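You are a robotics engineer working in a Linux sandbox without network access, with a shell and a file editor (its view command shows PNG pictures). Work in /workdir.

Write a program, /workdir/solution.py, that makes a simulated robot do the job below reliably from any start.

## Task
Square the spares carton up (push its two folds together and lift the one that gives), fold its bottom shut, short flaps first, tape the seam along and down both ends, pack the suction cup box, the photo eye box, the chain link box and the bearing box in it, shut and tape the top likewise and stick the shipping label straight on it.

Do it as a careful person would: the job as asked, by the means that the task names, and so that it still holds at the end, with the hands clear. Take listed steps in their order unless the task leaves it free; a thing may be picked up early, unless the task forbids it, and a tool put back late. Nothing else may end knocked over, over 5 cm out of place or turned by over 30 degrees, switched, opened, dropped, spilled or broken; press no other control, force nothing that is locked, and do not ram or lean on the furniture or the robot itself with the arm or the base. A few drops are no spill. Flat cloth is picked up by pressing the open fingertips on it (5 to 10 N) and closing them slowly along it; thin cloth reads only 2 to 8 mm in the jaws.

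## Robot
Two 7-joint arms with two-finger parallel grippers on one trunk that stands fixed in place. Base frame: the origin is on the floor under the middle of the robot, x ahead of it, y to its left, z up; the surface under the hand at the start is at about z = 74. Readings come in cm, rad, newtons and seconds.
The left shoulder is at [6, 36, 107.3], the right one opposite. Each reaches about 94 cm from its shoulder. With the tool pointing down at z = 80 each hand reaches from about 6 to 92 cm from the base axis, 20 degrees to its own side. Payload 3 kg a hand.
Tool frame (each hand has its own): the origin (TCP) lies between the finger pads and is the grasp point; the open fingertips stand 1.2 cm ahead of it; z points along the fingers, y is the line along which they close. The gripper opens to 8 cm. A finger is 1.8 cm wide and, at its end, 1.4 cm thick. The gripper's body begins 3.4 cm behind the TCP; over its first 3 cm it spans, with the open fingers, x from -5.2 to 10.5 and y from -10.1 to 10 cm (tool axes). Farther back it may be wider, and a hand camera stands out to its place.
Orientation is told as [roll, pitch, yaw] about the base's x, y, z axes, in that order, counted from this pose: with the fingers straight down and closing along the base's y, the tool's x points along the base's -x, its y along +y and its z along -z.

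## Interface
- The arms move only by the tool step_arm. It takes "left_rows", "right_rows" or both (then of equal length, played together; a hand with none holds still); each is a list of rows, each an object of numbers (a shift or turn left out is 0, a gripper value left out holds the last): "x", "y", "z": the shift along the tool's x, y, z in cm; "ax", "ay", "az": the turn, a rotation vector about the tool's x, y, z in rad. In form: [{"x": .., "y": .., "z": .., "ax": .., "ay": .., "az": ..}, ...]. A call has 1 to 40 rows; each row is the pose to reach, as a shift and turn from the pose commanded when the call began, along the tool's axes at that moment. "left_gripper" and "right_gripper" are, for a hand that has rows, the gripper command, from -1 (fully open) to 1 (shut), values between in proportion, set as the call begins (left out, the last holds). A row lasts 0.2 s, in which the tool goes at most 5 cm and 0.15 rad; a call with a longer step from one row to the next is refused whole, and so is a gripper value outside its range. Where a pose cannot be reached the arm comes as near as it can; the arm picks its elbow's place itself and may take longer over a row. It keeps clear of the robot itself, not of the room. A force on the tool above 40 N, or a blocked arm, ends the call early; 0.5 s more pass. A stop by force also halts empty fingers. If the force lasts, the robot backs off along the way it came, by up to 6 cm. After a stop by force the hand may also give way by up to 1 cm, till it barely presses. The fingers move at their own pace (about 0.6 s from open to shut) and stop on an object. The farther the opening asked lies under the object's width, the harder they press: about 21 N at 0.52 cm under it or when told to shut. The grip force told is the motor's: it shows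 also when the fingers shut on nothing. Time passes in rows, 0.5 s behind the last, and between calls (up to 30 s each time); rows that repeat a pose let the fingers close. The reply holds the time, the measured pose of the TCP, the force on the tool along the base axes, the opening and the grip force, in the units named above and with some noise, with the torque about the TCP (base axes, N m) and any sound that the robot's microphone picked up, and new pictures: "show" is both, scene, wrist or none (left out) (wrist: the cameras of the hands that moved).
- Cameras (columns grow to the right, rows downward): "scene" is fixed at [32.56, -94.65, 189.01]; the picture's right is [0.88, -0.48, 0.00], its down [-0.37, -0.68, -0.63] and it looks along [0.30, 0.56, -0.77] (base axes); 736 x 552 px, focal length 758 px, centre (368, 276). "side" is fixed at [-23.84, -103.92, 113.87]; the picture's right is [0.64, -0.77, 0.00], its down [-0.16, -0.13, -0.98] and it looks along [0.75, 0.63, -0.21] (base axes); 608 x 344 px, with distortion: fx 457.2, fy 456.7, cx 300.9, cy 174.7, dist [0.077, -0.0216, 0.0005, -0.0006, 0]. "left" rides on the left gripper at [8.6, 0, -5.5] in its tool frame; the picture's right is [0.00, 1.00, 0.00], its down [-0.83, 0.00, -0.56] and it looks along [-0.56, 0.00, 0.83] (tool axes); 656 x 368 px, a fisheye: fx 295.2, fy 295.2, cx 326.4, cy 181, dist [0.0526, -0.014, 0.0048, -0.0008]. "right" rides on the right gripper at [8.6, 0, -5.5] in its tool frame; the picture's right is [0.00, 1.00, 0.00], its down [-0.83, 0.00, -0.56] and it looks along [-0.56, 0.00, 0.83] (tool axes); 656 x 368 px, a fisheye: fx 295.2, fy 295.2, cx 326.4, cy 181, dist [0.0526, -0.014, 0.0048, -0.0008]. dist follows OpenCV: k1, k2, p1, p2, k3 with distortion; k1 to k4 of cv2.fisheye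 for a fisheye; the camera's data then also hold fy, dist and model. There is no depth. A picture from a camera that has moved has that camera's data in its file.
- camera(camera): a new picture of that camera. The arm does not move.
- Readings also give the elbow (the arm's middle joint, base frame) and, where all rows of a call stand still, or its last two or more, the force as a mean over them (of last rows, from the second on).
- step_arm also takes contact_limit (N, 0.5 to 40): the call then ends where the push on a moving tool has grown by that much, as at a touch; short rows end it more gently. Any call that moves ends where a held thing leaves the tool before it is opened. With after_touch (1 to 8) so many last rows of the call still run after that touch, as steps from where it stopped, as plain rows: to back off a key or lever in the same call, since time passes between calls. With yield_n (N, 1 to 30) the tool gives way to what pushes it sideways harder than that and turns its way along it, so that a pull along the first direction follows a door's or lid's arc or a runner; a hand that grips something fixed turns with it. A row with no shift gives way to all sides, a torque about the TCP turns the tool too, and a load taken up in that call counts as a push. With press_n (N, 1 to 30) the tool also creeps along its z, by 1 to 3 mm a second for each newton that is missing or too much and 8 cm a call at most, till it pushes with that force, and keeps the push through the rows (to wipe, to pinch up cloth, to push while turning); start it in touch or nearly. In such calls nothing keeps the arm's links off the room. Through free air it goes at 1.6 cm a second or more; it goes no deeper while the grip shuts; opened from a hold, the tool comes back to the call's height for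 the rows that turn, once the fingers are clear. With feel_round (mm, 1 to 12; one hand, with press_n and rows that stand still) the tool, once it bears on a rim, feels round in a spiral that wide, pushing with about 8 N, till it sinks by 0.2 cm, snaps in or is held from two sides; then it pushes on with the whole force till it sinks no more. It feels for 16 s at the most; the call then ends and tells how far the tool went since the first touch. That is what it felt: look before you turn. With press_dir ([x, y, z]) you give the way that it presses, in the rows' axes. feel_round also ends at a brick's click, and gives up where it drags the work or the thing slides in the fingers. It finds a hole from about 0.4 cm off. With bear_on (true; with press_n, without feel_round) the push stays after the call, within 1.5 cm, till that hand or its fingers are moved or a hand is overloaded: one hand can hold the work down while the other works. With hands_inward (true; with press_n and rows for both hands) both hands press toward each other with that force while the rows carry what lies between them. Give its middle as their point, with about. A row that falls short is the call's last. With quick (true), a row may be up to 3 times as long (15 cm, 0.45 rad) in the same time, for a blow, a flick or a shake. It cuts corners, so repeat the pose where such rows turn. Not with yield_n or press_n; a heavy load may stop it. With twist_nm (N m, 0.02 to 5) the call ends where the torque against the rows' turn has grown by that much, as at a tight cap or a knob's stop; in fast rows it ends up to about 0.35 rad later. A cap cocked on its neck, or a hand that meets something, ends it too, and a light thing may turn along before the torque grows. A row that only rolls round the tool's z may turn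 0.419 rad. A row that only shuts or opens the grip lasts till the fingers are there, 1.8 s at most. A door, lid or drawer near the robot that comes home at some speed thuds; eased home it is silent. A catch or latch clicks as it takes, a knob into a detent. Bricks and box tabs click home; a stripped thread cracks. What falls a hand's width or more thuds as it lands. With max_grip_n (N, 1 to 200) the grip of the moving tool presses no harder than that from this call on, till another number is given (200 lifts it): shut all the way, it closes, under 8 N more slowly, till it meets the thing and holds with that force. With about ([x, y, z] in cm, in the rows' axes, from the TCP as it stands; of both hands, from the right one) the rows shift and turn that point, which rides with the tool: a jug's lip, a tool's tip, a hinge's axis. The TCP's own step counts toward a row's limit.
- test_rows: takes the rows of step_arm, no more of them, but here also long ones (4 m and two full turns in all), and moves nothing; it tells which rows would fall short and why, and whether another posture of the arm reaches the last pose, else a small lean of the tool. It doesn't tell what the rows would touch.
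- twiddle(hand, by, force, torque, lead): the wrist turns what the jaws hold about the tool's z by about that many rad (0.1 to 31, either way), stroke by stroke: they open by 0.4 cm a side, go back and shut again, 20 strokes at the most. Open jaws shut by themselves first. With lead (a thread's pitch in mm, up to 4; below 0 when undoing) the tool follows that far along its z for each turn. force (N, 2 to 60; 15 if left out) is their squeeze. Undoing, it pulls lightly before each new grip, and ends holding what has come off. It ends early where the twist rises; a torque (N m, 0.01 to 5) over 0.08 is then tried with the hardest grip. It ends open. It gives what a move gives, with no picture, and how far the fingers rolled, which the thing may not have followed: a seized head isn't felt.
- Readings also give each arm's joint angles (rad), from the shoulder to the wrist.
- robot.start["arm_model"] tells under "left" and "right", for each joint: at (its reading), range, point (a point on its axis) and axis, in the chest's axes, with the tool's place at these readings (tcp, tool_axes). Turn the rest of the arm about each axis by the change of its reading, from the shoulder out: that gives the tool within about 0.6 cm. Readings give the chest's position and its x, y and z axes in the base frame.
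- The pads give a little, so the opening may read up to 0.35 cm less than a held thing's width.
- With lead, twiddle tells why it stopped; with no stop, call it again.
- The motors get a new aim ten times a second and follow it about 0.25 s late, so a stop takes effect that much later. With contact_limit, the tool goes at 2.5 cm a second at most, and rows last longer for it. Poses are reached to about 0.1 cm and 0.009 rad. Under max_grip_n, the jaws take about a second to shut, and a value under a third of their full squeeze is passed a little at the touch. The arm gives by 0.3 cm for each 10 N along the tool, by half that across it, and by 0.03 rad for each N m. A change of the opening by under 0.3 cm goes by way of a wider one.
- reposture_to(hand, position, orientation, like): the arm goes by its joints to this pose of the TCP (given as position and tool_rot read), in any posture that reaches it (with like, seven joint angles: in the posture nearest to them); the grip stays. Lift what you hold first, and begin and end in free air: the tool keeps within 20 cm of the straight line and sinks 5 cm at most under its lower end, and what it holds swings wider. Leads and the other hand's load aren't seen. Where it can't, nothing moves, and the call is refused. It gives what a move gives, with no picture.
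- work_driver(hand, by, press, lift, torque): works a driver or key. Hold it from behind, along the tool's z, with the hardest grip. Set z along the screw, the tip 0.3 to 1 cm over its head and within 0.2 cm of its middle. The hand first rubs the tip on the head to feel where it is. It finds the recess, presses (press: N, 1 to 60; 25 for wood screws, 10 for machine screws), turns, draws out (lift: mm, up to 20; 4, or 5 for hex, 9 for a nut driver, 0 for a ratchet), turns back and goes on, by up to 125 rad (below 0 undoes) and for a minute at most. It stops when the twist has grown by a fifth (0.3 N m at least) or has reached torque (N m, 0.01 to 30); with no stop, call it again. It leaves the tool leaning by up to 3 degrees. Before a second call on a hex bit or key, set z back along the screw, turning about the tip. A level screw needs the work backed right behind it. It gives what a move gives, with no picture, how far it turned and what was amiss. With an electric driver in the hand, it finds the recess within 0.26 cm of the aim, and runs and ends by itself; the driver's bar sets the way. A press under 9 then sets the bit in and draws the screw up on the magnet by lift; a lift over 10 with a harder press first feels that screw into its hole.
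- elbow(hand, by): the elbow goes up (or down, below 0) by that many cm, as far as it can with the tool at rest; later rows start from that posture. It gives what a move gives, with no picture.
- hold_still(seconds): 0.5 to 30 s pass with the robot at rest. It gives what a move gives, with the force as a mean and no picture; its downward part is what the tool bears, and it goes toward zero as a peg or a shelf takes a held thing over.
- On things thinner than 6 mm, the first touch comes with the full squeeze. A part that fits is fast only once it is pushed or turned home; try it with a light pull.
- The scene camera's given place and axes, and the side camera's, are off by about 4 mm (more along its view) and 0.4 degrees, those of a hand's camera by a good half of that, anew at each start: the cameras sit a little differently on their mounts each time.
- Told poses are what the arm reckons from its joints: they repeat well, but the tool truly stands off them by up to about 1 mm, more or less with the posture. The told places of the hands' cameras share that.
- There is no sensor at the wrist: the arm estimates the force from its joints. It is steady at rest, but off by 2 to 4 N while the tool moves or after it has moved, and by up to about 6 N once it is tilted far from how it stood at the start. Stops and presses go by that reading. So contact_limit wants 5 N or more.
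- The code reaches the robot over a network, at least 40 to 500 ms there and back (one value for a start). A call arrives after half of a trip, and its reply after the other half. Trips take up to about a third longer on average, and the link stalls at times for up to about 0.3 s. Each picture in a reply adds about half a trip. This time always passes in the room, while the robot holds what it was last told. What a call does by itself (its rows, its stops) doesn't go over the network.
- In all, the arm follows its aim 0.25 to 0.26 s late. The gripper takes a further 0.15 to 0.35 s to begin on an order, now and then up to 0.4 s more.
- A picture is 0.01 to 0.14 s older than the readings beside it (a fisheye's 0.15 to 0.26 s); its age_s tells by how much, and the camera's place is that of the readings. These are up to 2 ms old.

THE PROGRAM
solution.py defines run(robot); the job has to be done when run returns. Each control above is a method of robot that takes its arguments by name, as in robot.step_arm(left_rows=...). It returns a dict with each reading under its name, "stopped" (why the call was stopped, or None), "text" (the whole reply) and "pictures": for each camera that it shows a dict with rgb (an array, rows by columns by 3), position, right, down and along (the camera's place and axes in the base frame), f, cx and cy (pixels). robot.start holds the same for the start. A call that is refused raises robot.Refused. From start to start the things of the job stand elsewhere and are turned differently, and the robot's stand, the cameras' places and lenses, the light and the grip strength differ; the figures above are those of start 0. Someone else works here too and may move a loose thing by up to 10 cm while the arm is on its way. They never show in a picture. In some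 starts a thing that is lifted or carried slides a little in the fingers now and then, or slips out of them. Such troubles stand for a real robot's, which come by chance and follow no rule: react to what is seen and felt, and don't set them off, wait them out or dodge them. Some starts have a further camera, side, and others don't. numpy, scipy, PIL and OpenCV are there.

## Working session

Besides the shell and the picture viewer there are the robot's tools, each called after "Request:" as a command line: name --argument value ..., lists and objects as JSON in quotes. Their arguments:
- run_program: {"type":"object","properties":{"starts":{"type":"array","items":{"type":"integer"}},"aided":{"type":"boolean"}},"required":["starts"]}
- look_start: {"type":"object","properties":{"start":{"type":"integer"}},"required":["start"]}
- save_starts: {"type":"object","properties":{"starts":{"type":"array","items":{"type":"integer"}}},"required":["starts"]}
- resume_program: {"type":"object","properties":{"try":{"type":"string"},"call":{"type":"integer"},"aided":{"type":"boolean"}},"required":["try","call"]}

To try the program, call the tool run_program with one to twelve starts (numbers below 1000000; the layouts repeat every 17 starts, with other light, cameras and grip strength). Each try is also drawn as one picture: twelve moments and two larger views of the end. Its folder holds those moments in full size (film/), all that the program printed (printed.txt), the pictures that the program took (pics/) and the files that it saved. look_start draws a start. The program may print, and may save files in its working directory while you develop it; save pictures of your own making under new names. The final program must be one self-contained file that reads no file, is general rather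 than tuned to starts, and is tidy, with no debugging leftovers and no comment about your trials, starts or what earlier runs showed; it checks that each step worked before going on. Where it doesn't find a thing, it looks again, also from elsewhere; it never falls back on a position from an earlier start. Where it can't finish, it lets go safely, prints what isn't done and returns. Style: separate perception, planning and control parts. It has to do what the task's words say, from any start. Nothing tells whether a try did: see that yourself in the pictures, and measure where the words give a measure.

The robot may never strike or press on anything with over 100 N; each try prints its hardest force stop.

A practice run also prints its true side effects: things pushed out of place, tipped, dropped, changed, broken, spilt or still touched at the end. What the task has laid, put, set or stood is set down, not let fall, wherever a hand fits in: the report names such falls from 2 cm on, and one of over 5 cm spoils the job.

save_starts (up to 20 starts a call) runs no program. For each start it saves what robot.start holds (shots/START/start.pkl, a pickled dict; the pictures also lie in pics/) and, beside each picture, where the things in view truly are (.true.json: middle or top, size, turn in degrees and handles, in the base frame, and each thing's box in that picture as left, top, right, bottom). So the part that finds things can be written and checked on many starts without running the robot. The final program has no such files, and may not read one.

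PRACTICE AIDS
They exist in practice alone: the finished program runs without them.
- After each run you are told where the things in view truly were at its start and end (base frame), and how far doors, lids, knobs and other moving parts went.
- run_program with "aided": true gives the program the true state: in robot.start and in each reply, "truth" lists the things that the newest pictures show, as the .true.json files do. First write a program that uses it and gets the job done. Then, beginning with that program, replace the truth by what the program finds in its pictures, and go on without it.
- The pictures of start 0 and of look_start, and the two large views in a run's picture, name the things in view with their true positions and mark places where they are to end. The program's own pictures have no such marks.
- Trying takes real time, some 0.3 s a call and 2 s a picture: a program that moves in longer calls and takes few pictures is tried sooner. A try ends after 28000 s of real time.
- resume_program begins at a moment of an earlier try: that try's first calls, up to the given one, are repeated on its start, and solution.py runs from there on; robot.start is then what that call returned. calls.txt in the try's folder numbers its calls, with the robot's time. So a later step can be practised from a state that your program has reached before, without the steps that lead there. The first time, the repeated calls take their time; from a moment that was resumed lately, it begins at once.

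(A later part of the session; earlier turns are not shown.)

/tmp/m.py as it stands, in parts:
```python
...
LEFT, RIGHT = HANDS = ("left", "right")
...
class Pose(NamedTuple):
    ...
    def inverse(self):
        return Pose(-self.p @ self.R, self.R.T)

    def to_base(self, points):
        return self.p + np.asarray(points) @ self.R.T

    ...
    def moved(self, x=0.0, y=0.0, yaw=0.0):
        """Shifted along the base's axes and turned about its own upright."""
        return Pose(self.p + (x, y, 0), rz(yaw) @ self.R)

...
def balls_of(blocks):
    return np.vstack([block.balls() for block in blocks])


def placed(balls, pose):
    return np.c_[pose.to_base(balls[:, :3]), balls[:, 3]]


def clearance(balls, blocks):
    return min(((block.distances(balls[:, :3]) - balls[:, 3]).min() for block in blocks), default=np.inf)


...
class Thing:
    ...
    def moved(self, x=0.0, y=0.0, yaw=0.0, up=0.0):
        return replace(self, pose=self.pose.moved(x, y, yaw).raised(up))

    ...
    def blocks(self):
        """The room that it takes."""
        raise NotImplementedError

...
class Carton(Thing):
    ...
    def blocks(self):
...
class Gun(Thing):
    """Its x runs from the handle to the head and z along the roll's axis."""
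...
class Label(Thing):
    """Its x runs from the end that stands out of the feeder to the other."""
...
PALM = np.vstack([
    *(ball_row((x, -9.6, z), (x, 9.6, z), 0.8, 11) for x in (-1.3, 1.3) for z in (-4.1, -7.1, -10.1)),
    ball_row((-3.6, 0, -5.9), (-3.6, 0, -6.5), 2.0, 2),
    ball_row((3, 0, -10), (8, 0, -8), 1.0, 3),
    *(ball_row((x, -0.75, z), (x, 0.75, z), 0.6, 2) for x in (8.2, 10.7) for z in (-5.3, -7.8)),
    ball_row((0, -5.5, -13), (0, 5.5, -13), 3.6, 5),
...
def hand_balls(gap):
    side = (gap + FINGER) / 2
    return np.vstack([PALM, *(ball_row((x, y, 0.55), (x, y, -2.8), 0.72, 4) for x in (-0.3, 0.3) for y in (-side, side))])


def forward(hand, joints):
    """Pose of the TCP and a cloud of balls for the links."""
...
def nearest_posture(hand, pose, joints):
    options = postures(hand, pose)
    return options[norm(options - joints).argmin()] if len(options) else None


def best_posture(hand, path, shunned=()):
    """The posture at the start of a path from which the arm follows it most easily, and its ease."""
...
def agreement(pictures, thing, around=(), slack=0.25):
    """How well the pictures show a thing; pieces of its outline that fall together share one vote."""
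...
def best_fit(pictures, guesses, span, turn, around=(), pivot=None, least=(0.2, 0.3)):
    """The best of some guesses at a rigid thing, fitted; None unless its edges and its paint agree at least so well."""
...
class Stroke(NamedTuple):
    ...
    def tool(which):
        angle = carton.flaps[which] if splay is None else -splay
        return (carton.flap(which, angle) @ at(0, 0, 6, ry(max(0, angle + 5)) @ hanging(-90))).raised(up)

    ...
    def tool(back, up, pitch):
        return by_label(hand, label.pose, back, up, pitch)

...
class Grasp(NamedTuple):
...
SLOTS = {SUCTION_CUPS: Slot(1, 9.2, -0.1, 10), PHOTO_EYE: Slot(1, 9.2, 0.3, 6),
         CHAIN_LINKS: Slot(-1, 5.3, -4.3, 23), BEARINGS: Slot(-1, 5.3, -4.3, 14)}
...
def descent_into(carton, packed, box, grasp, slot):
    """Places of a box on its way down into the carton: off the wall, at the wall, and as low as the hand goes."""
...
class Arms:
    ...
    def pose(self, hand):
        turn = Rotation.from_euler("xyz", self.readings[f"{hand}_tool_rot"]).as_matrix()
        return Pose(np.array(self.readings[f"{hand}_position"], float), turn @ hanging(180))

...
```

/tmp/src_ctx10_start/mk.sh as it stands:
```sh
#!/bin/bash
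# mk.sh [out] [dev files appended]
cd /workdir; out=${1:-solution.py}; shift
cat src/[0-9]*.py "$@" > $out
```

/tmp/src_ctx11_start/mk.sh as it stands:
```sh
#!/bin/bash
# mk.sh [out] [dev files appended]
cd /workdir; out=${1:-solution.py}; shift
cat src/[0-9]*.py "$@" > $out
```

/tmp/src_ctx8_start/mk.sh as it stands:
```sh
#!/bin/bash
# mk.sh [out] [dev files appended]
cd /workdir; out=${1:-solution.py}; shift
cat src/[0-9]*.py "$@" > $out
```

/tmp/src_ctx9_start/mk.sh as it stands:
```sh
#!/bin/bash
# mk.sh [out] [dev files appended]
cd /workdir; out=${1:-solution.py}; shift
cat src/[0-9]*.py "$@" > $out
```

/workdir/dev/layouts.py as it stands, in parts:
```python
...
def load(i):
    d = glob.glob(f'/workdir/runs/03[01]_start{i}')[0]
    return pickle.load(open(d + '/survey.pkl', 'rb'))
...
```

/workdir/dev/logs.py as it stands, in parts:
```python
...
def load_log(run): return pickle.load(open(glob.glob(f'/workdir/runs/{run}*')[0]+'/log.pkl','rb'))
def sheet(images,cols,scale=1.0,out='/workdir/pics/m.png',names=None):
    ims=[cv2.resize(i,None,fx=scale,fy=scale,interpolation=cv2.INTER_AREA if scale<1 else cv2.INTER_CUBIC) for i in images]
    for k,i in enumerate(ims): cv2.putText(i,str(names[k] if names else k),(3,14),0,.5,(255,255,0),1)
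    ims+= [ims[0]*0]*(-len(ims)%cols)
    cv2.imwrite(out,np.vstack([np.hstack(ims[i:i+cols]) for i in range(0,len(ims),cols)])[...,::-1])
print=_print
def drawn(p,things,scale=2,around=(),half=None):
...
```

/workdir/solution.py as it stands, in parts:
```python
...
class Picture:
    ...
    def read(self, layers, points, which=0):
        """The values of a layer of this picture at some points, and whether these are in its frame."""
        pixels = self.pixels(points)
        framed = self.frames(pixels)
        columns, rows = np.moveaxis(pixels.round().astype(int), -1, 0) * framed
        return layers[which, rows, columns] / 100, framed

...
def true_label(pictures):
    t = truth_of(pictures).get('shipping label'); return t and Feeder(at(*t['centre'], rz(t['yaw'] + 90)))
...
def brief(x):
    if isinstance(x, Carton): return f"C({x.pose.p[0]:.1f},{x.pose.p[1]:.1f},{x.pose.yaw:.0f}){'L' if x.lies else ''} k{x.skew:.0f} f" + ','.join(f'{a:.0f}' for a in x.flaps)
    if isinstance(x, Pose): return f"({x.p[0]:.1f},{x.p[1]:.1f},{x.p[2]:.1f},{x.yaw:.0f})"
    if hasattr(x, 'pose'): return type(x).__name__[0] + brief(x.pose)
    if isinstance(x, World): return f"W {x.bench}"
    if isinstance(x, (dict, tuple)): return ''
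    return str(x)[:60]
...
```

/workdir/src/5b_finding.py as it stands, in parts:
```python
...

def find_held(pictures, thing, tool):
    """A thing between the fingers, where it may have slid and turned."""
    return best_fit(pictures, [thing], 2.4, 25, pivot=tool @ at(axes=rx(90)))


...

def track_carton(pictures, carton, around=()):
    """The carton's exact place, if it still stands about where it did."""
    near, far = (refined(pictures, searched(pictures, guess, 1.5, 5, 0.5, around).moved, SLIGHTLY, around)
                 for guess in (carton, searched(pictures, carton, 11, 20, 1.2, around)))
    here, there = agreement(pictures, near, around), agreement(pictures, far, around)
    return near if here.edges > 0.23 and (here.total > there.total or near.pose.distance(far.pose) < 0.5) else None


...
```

```bash
cd /workdir; sed -n 2468,2474p runs/056_start36/solution.py
cat > /tmp/a4.py <<'E'
exec(open('/workdir/dev/logs.py').read())
ims=[];names=[]
for r in ('056_start41','056_start48','056_start49'):
    L=[e for e in load_log(r) if e[0]==12]; pickle.dump(L,open(f'/workdir/runs/{r}/s12.pkl','wb'))
    Ps=[p for s,n,a,k,o in L if n=='pictures' for p in a[0]]
    i=[j for j,p in enumerate(Ps) if any(p is q for s,n,a,k,o in L if n=='find_feeder' for q in a[0])][0]
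    for p in Ps[i+1:i+4]: ims.append(p.rgb[::-1,::-1].copy()); names.append(f'{r[-2:]} {p.clock:.0f} {p.hand}'); print(names[-1],brief(true_label([p])))
sheet(ims,3,0.7,names=names)
E
OMP_NUM_THREADS=1 python3 /tmp/a4.py
```

```text
        self.rest(LEFT)
        arms.lower_elbow(RIGHT, 20)
        roll((10.8, top, 7), (10.8, top + 0.7, 9), (12.9, top + 0.6, 70), (13.4, -0.6, 85))
        self.go({LEFT: [on_seam(carton, 0, 15, up).left for up in (12, 0)]})
        arms.play(stroke(on_seam(carton, 0, 15, -0.7), speed=7))
        wall = press((11.4, -0.6, 85), 14, along, 7)[0]
        roll((wall, -4.7, 85), (wall + 0.6, -4.7, 85), speed=1.5)
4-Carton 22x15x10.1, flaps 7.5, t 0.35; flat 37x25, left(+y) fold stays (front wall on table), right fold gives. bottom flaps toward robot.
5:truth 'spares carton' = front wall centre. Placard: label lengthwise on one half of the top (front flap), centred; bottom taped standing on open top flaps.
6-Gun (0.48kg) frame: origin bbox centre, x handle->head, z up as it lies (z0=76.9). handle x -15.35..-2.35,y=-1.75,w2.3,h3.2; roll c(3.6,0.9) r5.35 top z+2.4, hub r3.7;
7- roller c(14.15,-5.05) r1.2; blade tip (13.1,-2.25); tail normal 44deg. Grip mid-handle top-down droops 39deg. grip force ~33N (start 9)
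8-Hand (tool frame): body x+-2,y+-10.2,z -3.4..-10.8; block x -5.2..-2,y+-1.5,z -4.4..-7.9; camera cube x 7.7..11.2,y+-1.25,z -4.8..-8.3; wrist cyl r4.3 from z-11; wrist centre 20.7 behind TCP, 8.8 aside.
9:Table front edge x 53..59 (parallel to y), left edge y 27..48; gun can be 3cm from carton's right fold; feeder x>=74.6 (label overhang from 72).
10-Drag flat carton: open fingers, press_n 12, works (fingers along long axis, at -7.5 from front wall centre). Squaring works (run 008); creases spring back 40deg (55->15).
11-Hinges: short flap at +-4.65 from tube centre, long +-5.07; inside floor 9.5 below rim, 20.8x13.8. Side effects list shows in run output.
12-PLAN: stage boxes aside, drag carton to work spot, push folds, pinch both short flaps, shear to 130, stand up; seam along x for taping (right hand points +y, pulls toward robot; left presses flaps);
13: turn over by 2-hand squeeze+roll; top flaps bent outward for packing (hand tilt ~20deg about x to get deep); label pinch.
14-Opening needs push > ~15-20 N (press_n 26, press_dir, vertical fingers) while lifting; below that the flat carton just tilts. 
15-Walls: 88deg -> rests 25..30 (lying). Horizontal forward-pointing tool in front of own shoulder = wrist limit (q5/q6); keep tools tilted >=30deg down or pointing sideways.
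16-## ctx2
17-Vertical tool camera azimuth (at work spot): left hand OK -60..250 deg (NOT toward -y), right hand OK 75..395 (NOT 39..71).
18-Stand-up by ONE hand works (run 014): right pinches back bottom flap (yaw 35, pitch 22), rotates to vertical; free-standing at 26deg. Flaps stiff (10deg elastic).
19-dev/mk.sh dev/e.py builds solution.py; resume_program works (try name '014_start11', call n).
--
33-TAPE MODEL (inferred): cells along seam path are taped where roller presses >=~4N; skipping cells then pressing again => 'snap' + new strip. Keep >=6N all the way.
34:Survey (dev/survey.py) done for starts 0-8: runs/030_startN/survey.pkl = ([(cam,pic)..], truth). TODO starts 9-16. Gun: x 74-86,y -52..-76,yaw -12..33. 'label feeder' centre = label +2.6 along.
35-dev/coll.py = sphere-cloud collision + track(); dev/s_tape2.py margins. Wrist q5 limit splits taping run: single pass only feasible for T az>=165 with grip V3 (tilt 16, x_G=-3.8, butt bears on camera), start pitch>=-20 (force limited by grip moment).
36-Alternative B: two half strips each up a wall at pitch -50 (T~105), carton turned 180 between. Prefer single strip if reliable.
37-## ctx4
38-s_tape3/4: V1 at T=90..105, q5<0 branch with elbow swivelled OUT 55-75deg covers pitch -45..+70 in one branch (q~[-1.5,1.1,1.2,2.2,-.4,.1,-3.4] at start). Left must re-hold over right forearm for the end wall.
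39-Run 032: whole air pass at T=105 OK with real controller (min-norm IK == fake.ik within 0.05 rad); elbow drifts 75 -> -43deg, use elbow() midway.
40-resume 033_start11 call 82: a=30,c=(66.1,-16), gun in air at (-16,-5,-45), left holds
--
44-Packing idea: both long top flaps flared >=50, hand y along T, lean 27 (camera up, far side), TCP n=+1.5, |s|<.6, grip overlap 1.3; side boxes dragged by one fingertip on top while opening; falls 2-5cm only 'named'.
45:Table edge x~54 (58 in starts 11,12,16 where feeder is far left). SEQUENCE by yaw: fold a=55-60 -> squeeze to 30 -> tape -> roll over (ends at a~10) -> squeeze to 55 -> flare FRONT flap only (left pinches back flap) -> pack (camera over front flap, lean 17) -> fold -> squeeze 30 -> tape -> label
46-Run 037 (dev/e037.py): gun return via reposture_to + turn-over by rollp (psi +180) WORKS; resume 037_start11 call 170: upright c=(66.2,-14.9) a=4.4. Turn open carton by pinching short flaps.
47-Run 038 (e038.py): turn by grips + flare front flap (cmd 128 -> rest -76) WORKS; resume 038 call 199: c=(66.2,-15.05) a=57. Floor has TRENCH |s|<3.7 z=74.38, short flaps 74.78 -> side boxes placed with roll ~18deg then pushed by outer finger face.
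48-## ctx5
49-Left-hand packing (front flap flared, a=57, cam az 237) needs carton <=73.5 from left shoulder e.g. (64,-8),(66,-5).
50-Run 040: roll-18 set-down OK (fall 1.4). Any light touch of an ARM LINK => 'blocked' stop. wrist effective r=5.3 at 15+ cm behind TCP. Lean 20,n=-2.7,z=78.1 touches back flap.
51-Run 041: finger push of side box works (carton gets dragged 0.7 -> re-measure each time). Roll -18 (wrist toward forearm) makes link5/6 hit top of left short flap -> need wrist offset azimuth toward -N.
--
41 1731 left F(86.5,-9.0,81.5,0)
41 1762 right F(66.2,-33.0,93.9,-80)
41 1780 right F(64.7,-25.1,91.8,-81)
48 2050 left F(77.9,-5.8,81.5,-4)
48 2086 right F(66.2,-33.1,93.8,-81)
48 2105 right F(64.9,-25.1,91.9,-80)
49 1992 left F(86.5,-9.0,81.5,0)
49 2024 right F(66.3,-33.1,93.8,-80)
49 2041 right F(66.6,-33.9,84.5,-80)
```

View /workdir/pics/m.png

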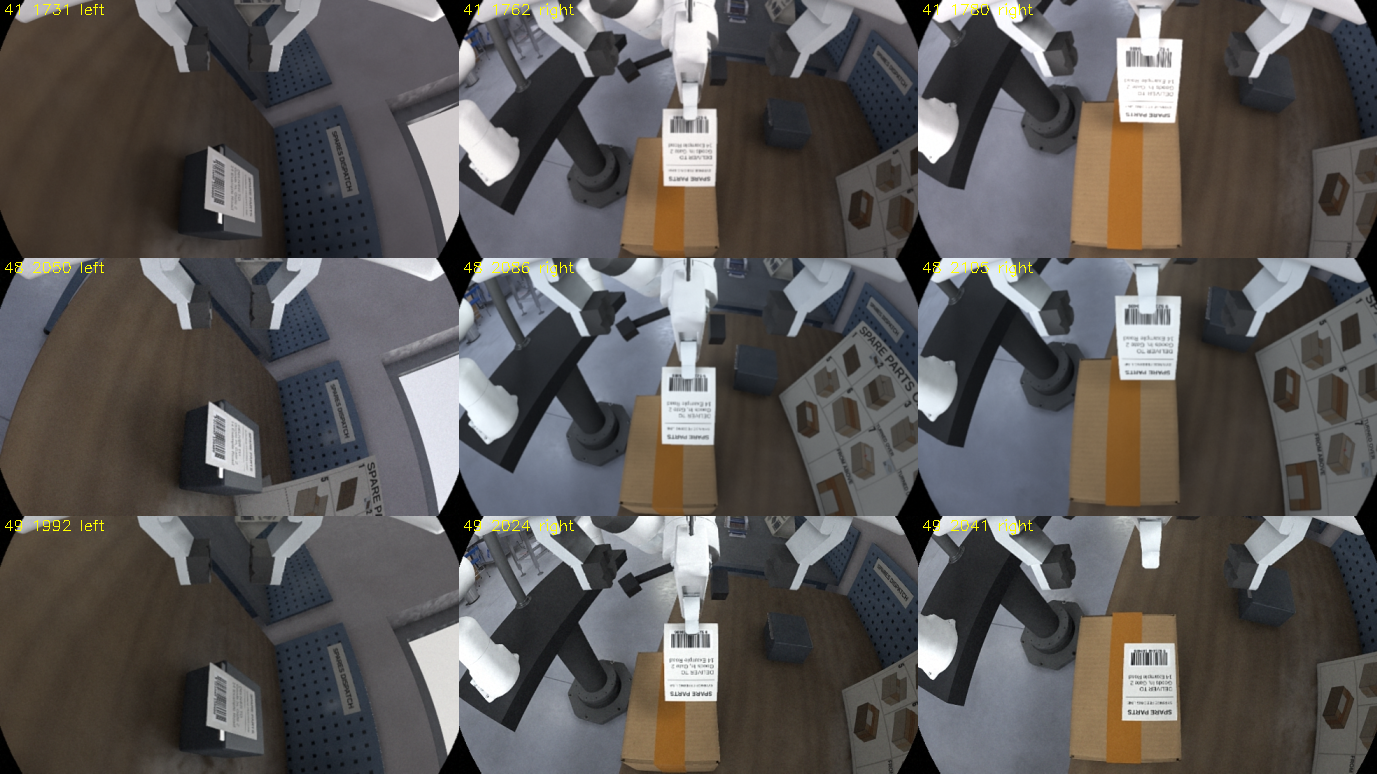

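```bash
cd /workdir; grep -h -o "no way there.*" runs/*/printed.txt runs/*/lines.txt runs/*/calls.txt 2>/dev/null | cut -c1-260 | sort | uniq -c | head -5
cat > /tmp/a4.py <<'E'
exec(open('/workdir/dev/logs.py').read())
ims=[];names=[]
L=load_log('056_start39')
for s,n,a,k,o in L:
    if n=='find_label':
        t=Label(true_label(a[0]).pose); print(brief(t),brief(o),agreement(a[0],t),o and agreement(a[0],o)); f=best_fit(a[0],[Label(a[1])],4.8,40,least=(0,0)); print(brief(f),agreement(a[0],f))
        ims.append(drawn(a[0][0],[f],1)); names.append('39')
L=load_log('056_start42')
G=[(a,o) for s,n,a,k,o in L if n=='find_gun']; pickle.dump(G,open('/tmp/g42.pkl','wb'))
for a,o in G[2:]: ims.append(drawn(a[0][0],[o],1)); names.append('42'); print(o.pose.to_base(Gun.ROLL),o.pose.R[2],o.pose.heading)
sheet(ims,3,0.7,names=names)
E
OMP_NUM_THREADS=1 python3 /tmp/a4.py
```

```text
    109 no way there; nothing moved
L(66.7,-33.5,84.5,-80) L(66.9,-33.2,84.5,100) Agreement(total=np.float64(14.28), edges=np.float64(0.3383333333333333), paint=np.float64(0.26676470588235296)) Agreement(total=np.float64(18.92), edges=np.float64(0.41785714285714287), paint=np.float64(0.305))
L(66.9,-33.2,84.5,100) Agreement(total=np.float64(18.92), edges=np.float64(0.41785714285714287), paint=np.float64(0.305))
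L(66.7,-33.5,84.5,-80) None Agreement(total=np.float64(13.979999999999999), edges=np.float64(0.3507142857142857), paint=np.float64(0.2426470588235294)) None
L(66.9,-33.2,84.5,100) Agreement(total=np.float64(18.219999999999995), edges=np.float64(0.4154761904761904), paint=np.float64(0.28735294117647064))
[ 84.86 -42.05  79.4 ] [ 0.36 -0.93  0.  ] 179.74566819872132
[ 84.89 -49.91  79.4 ] [ 0.36 -0.93  0.  ] -174.72147783774693
[ 86.36 -56.82  79.4 ] [ 0.36 -0.93  0.  ] -149.86677144469417
[ 89.95 -61.49  79.4 ] [ 0.36 -0.93  0.  ] -128.9286962736176
```

View /workdir/pics/m.png

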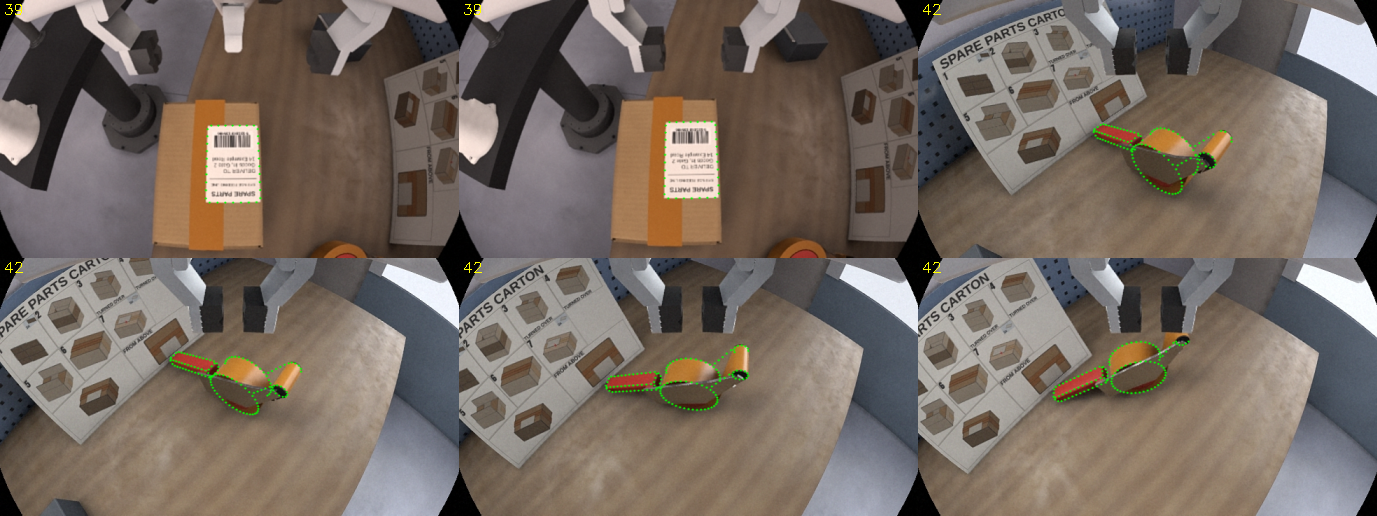

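```bash
cd /workdir
cat > /tmp/a4.py <<'E'
exec(open('/workdir/dev/logs.py').read())
for r in ('056_start48','056_start49','056_start44','056_start41','055_start47'):
    L=load_log(r); M=pickle.load(open(f'/workdir/runs/{r}/marks.pkl','rb'))
    _,w,lay,_=pickle.loads(zlib.decompress(base64.b64decode(M[8][1])))
    E=[e for e in L if e[0]==8]
    for i,(s,n,a,k,o) in enumerate(E):
        if n=='find_held':
            c=next(e[4] for e in E[i:] if e[1]=='track_carton'); tool=o.pose.inverse()@a[2]; g=Grasp(LEFT,tool,7,8)
            d=descent_into(c,w.packed.values(),o,g,SLOTS[CHAIN_LINKS]); T=[x.pose@tool for x in d]
            q=best_posture(LEFT,[a[2]]+T); qq=nearest_posture(LEFT,T[-1],q[0]); links=forward(LEFT,qq)[1]
            inside=[replace(b,pose=c.pose@b.pose).blocks()[0] for b in w.packed.values()]
            print(r[-2:],tool.p,[t.p for t in T],'q',qq,'links',np.array([clearance(links,[b]) for b in c.blocks()[1::3]]),'palm',np.array([clearance(placed(PALM,T[-1]),[b]) for b in c.blocks()[1::3]]),'boxes',[round(clearance(placed(hand_balls(7),T[-1]),[b]),2) for b in inside],[round(clearance(balls_of(d[-1].moved(up=z).blocks()),inside),2) for z in (0,3)],[brief(b) for b in w.packed.values()])
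E
OMP_NUM_THREADS=1 python3 /tmp/a4.py | sed 's/np.float64//g;s/array//g'
```

```text
48 [ 0.01 -0.95  1.4 ] [([ 59.56, -15.52,  84.22]), ([ 59.02, -16.11,  84.22]), ([ 59.02, -16.11,  77.58])] q [0.49 1.06 0.3  1.24 0.18 0.9  1.36] links [ 1.11 -0.07  9.39 14.28] palm [0.45 0.62 0.2  0.64] boxes [(1.71), (-1.23)] [(1.25), (1.06)] ['B(3.1,-0.1,-3.1,0)', 'B(2.8,-0.0,0.1,1)']
48 [ 0.05 -1.01  1.49] [([ 59.5 , -15.53,  84.39]), ([ 58.95, -16.11,  84.39]), ([ 58.95, -16.11,  77.55])] q [0.47 1.07 0.33 1.25 0.14 0.9  1.37] links [ 0.93 -0.18  9.43 14.32] palm [0.4  0.59 0.18 0.69] boxes [(1.68), (-1.25)] [(1.28), (1.0)] ['B(3.1,-0.1,-3.1,0)', 'B(2.8,-0.0,0.1,1)']
48 [ 0.02 -0.77  1.4 ] [([ 59.43, -15.73,  84.08]), ([ 58.89, -16.32,  84.08]), ([ 58.89, -16.32,  77.54])] q [0.51 1.06 0.28 1.24 0.2  0.9  1.35] links [ 1.14 -0.11  9.31 14.28] palm [0.53 0.62 0.15 0.66] boxes [(1.67), (-1.26)] [(1.21), (1.12)] ['B(3.1,-0.1,-3.1,0)', 'B(2.8,-0.0,0.1,1)']
49 [ 0.03 -0.77  1.27] [([63.08, -9.92, 84.02]), ([ 62.64, -10.59,  84.02]), ([ 62.64, -10.59,  77.72])] q [0.49 0.99 0.17 1.35 0.35 0.84 1.34] links [ 1.54  0.05  9.36 14.35] palm [0.74 0.58 0.24 0.64] boxes [(1.76), (-1.14)] [(1.12), (1.06)] ['B(3.0,-0.1,-3.1,-0)', 'B(2.7,-0.1,0.1,0)']
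44 [ 0.05 -1.27  1.32] [([63.47, -9.16, 84.02]), ([63.03, -9.83, 84.02]), ([63.03, -9.83, 77.62])] q [0.49 0.99 0.16 1.36 0.37 0.84 1.32] links [ 1.23  0.02  9.56 14.21] palm [0.2  0.57 0.21 0.68] boxes [(1.85), (-1.25)] [(1.35), (1.32)] ['B(3.2,0.2,-3.3,-0)', 'B(3.0,0.2,0.2,0)']
41 [ 0.01 -0.9   1.3 ] [([63.17, -9.68, 83.91]), ([ 62.73, -10.36,  83.91]), ([ 62.73, -10.36,  77.63])] q [0.54 0.98 0.11 1.35 0.42 0.85 1.3 ] links [ 1.63  0.12  9.34 14.33] palm [0.57 0.6  0.15 0.64] boxes [(1.59), (-1.12)] [(1.29), (1.28)] ['B(3.2,0.1,-3.0,1)', 'B(3.0,0.1,0.0,-1)']
47 [ 0.02 -0.84  1.33] [([63.06, -9.82, 84.27]), ([ 62.62, -10.49,  84.27]), ([ 62.62, -10.49,  77.62])] q [0.46 0.99 0.21 1.35 0.31 0.83 1.35] links [ 1.2  -0.03  9.47 14.31] palm [0.51 0.6  0.23 0.65] boxes [(1.81), (-1.4)] [(1.11), (0.96)] ['B(3.1,-0.0,-3.2,0)', 'B(2.8,-0.1,0.3,-0)']
```

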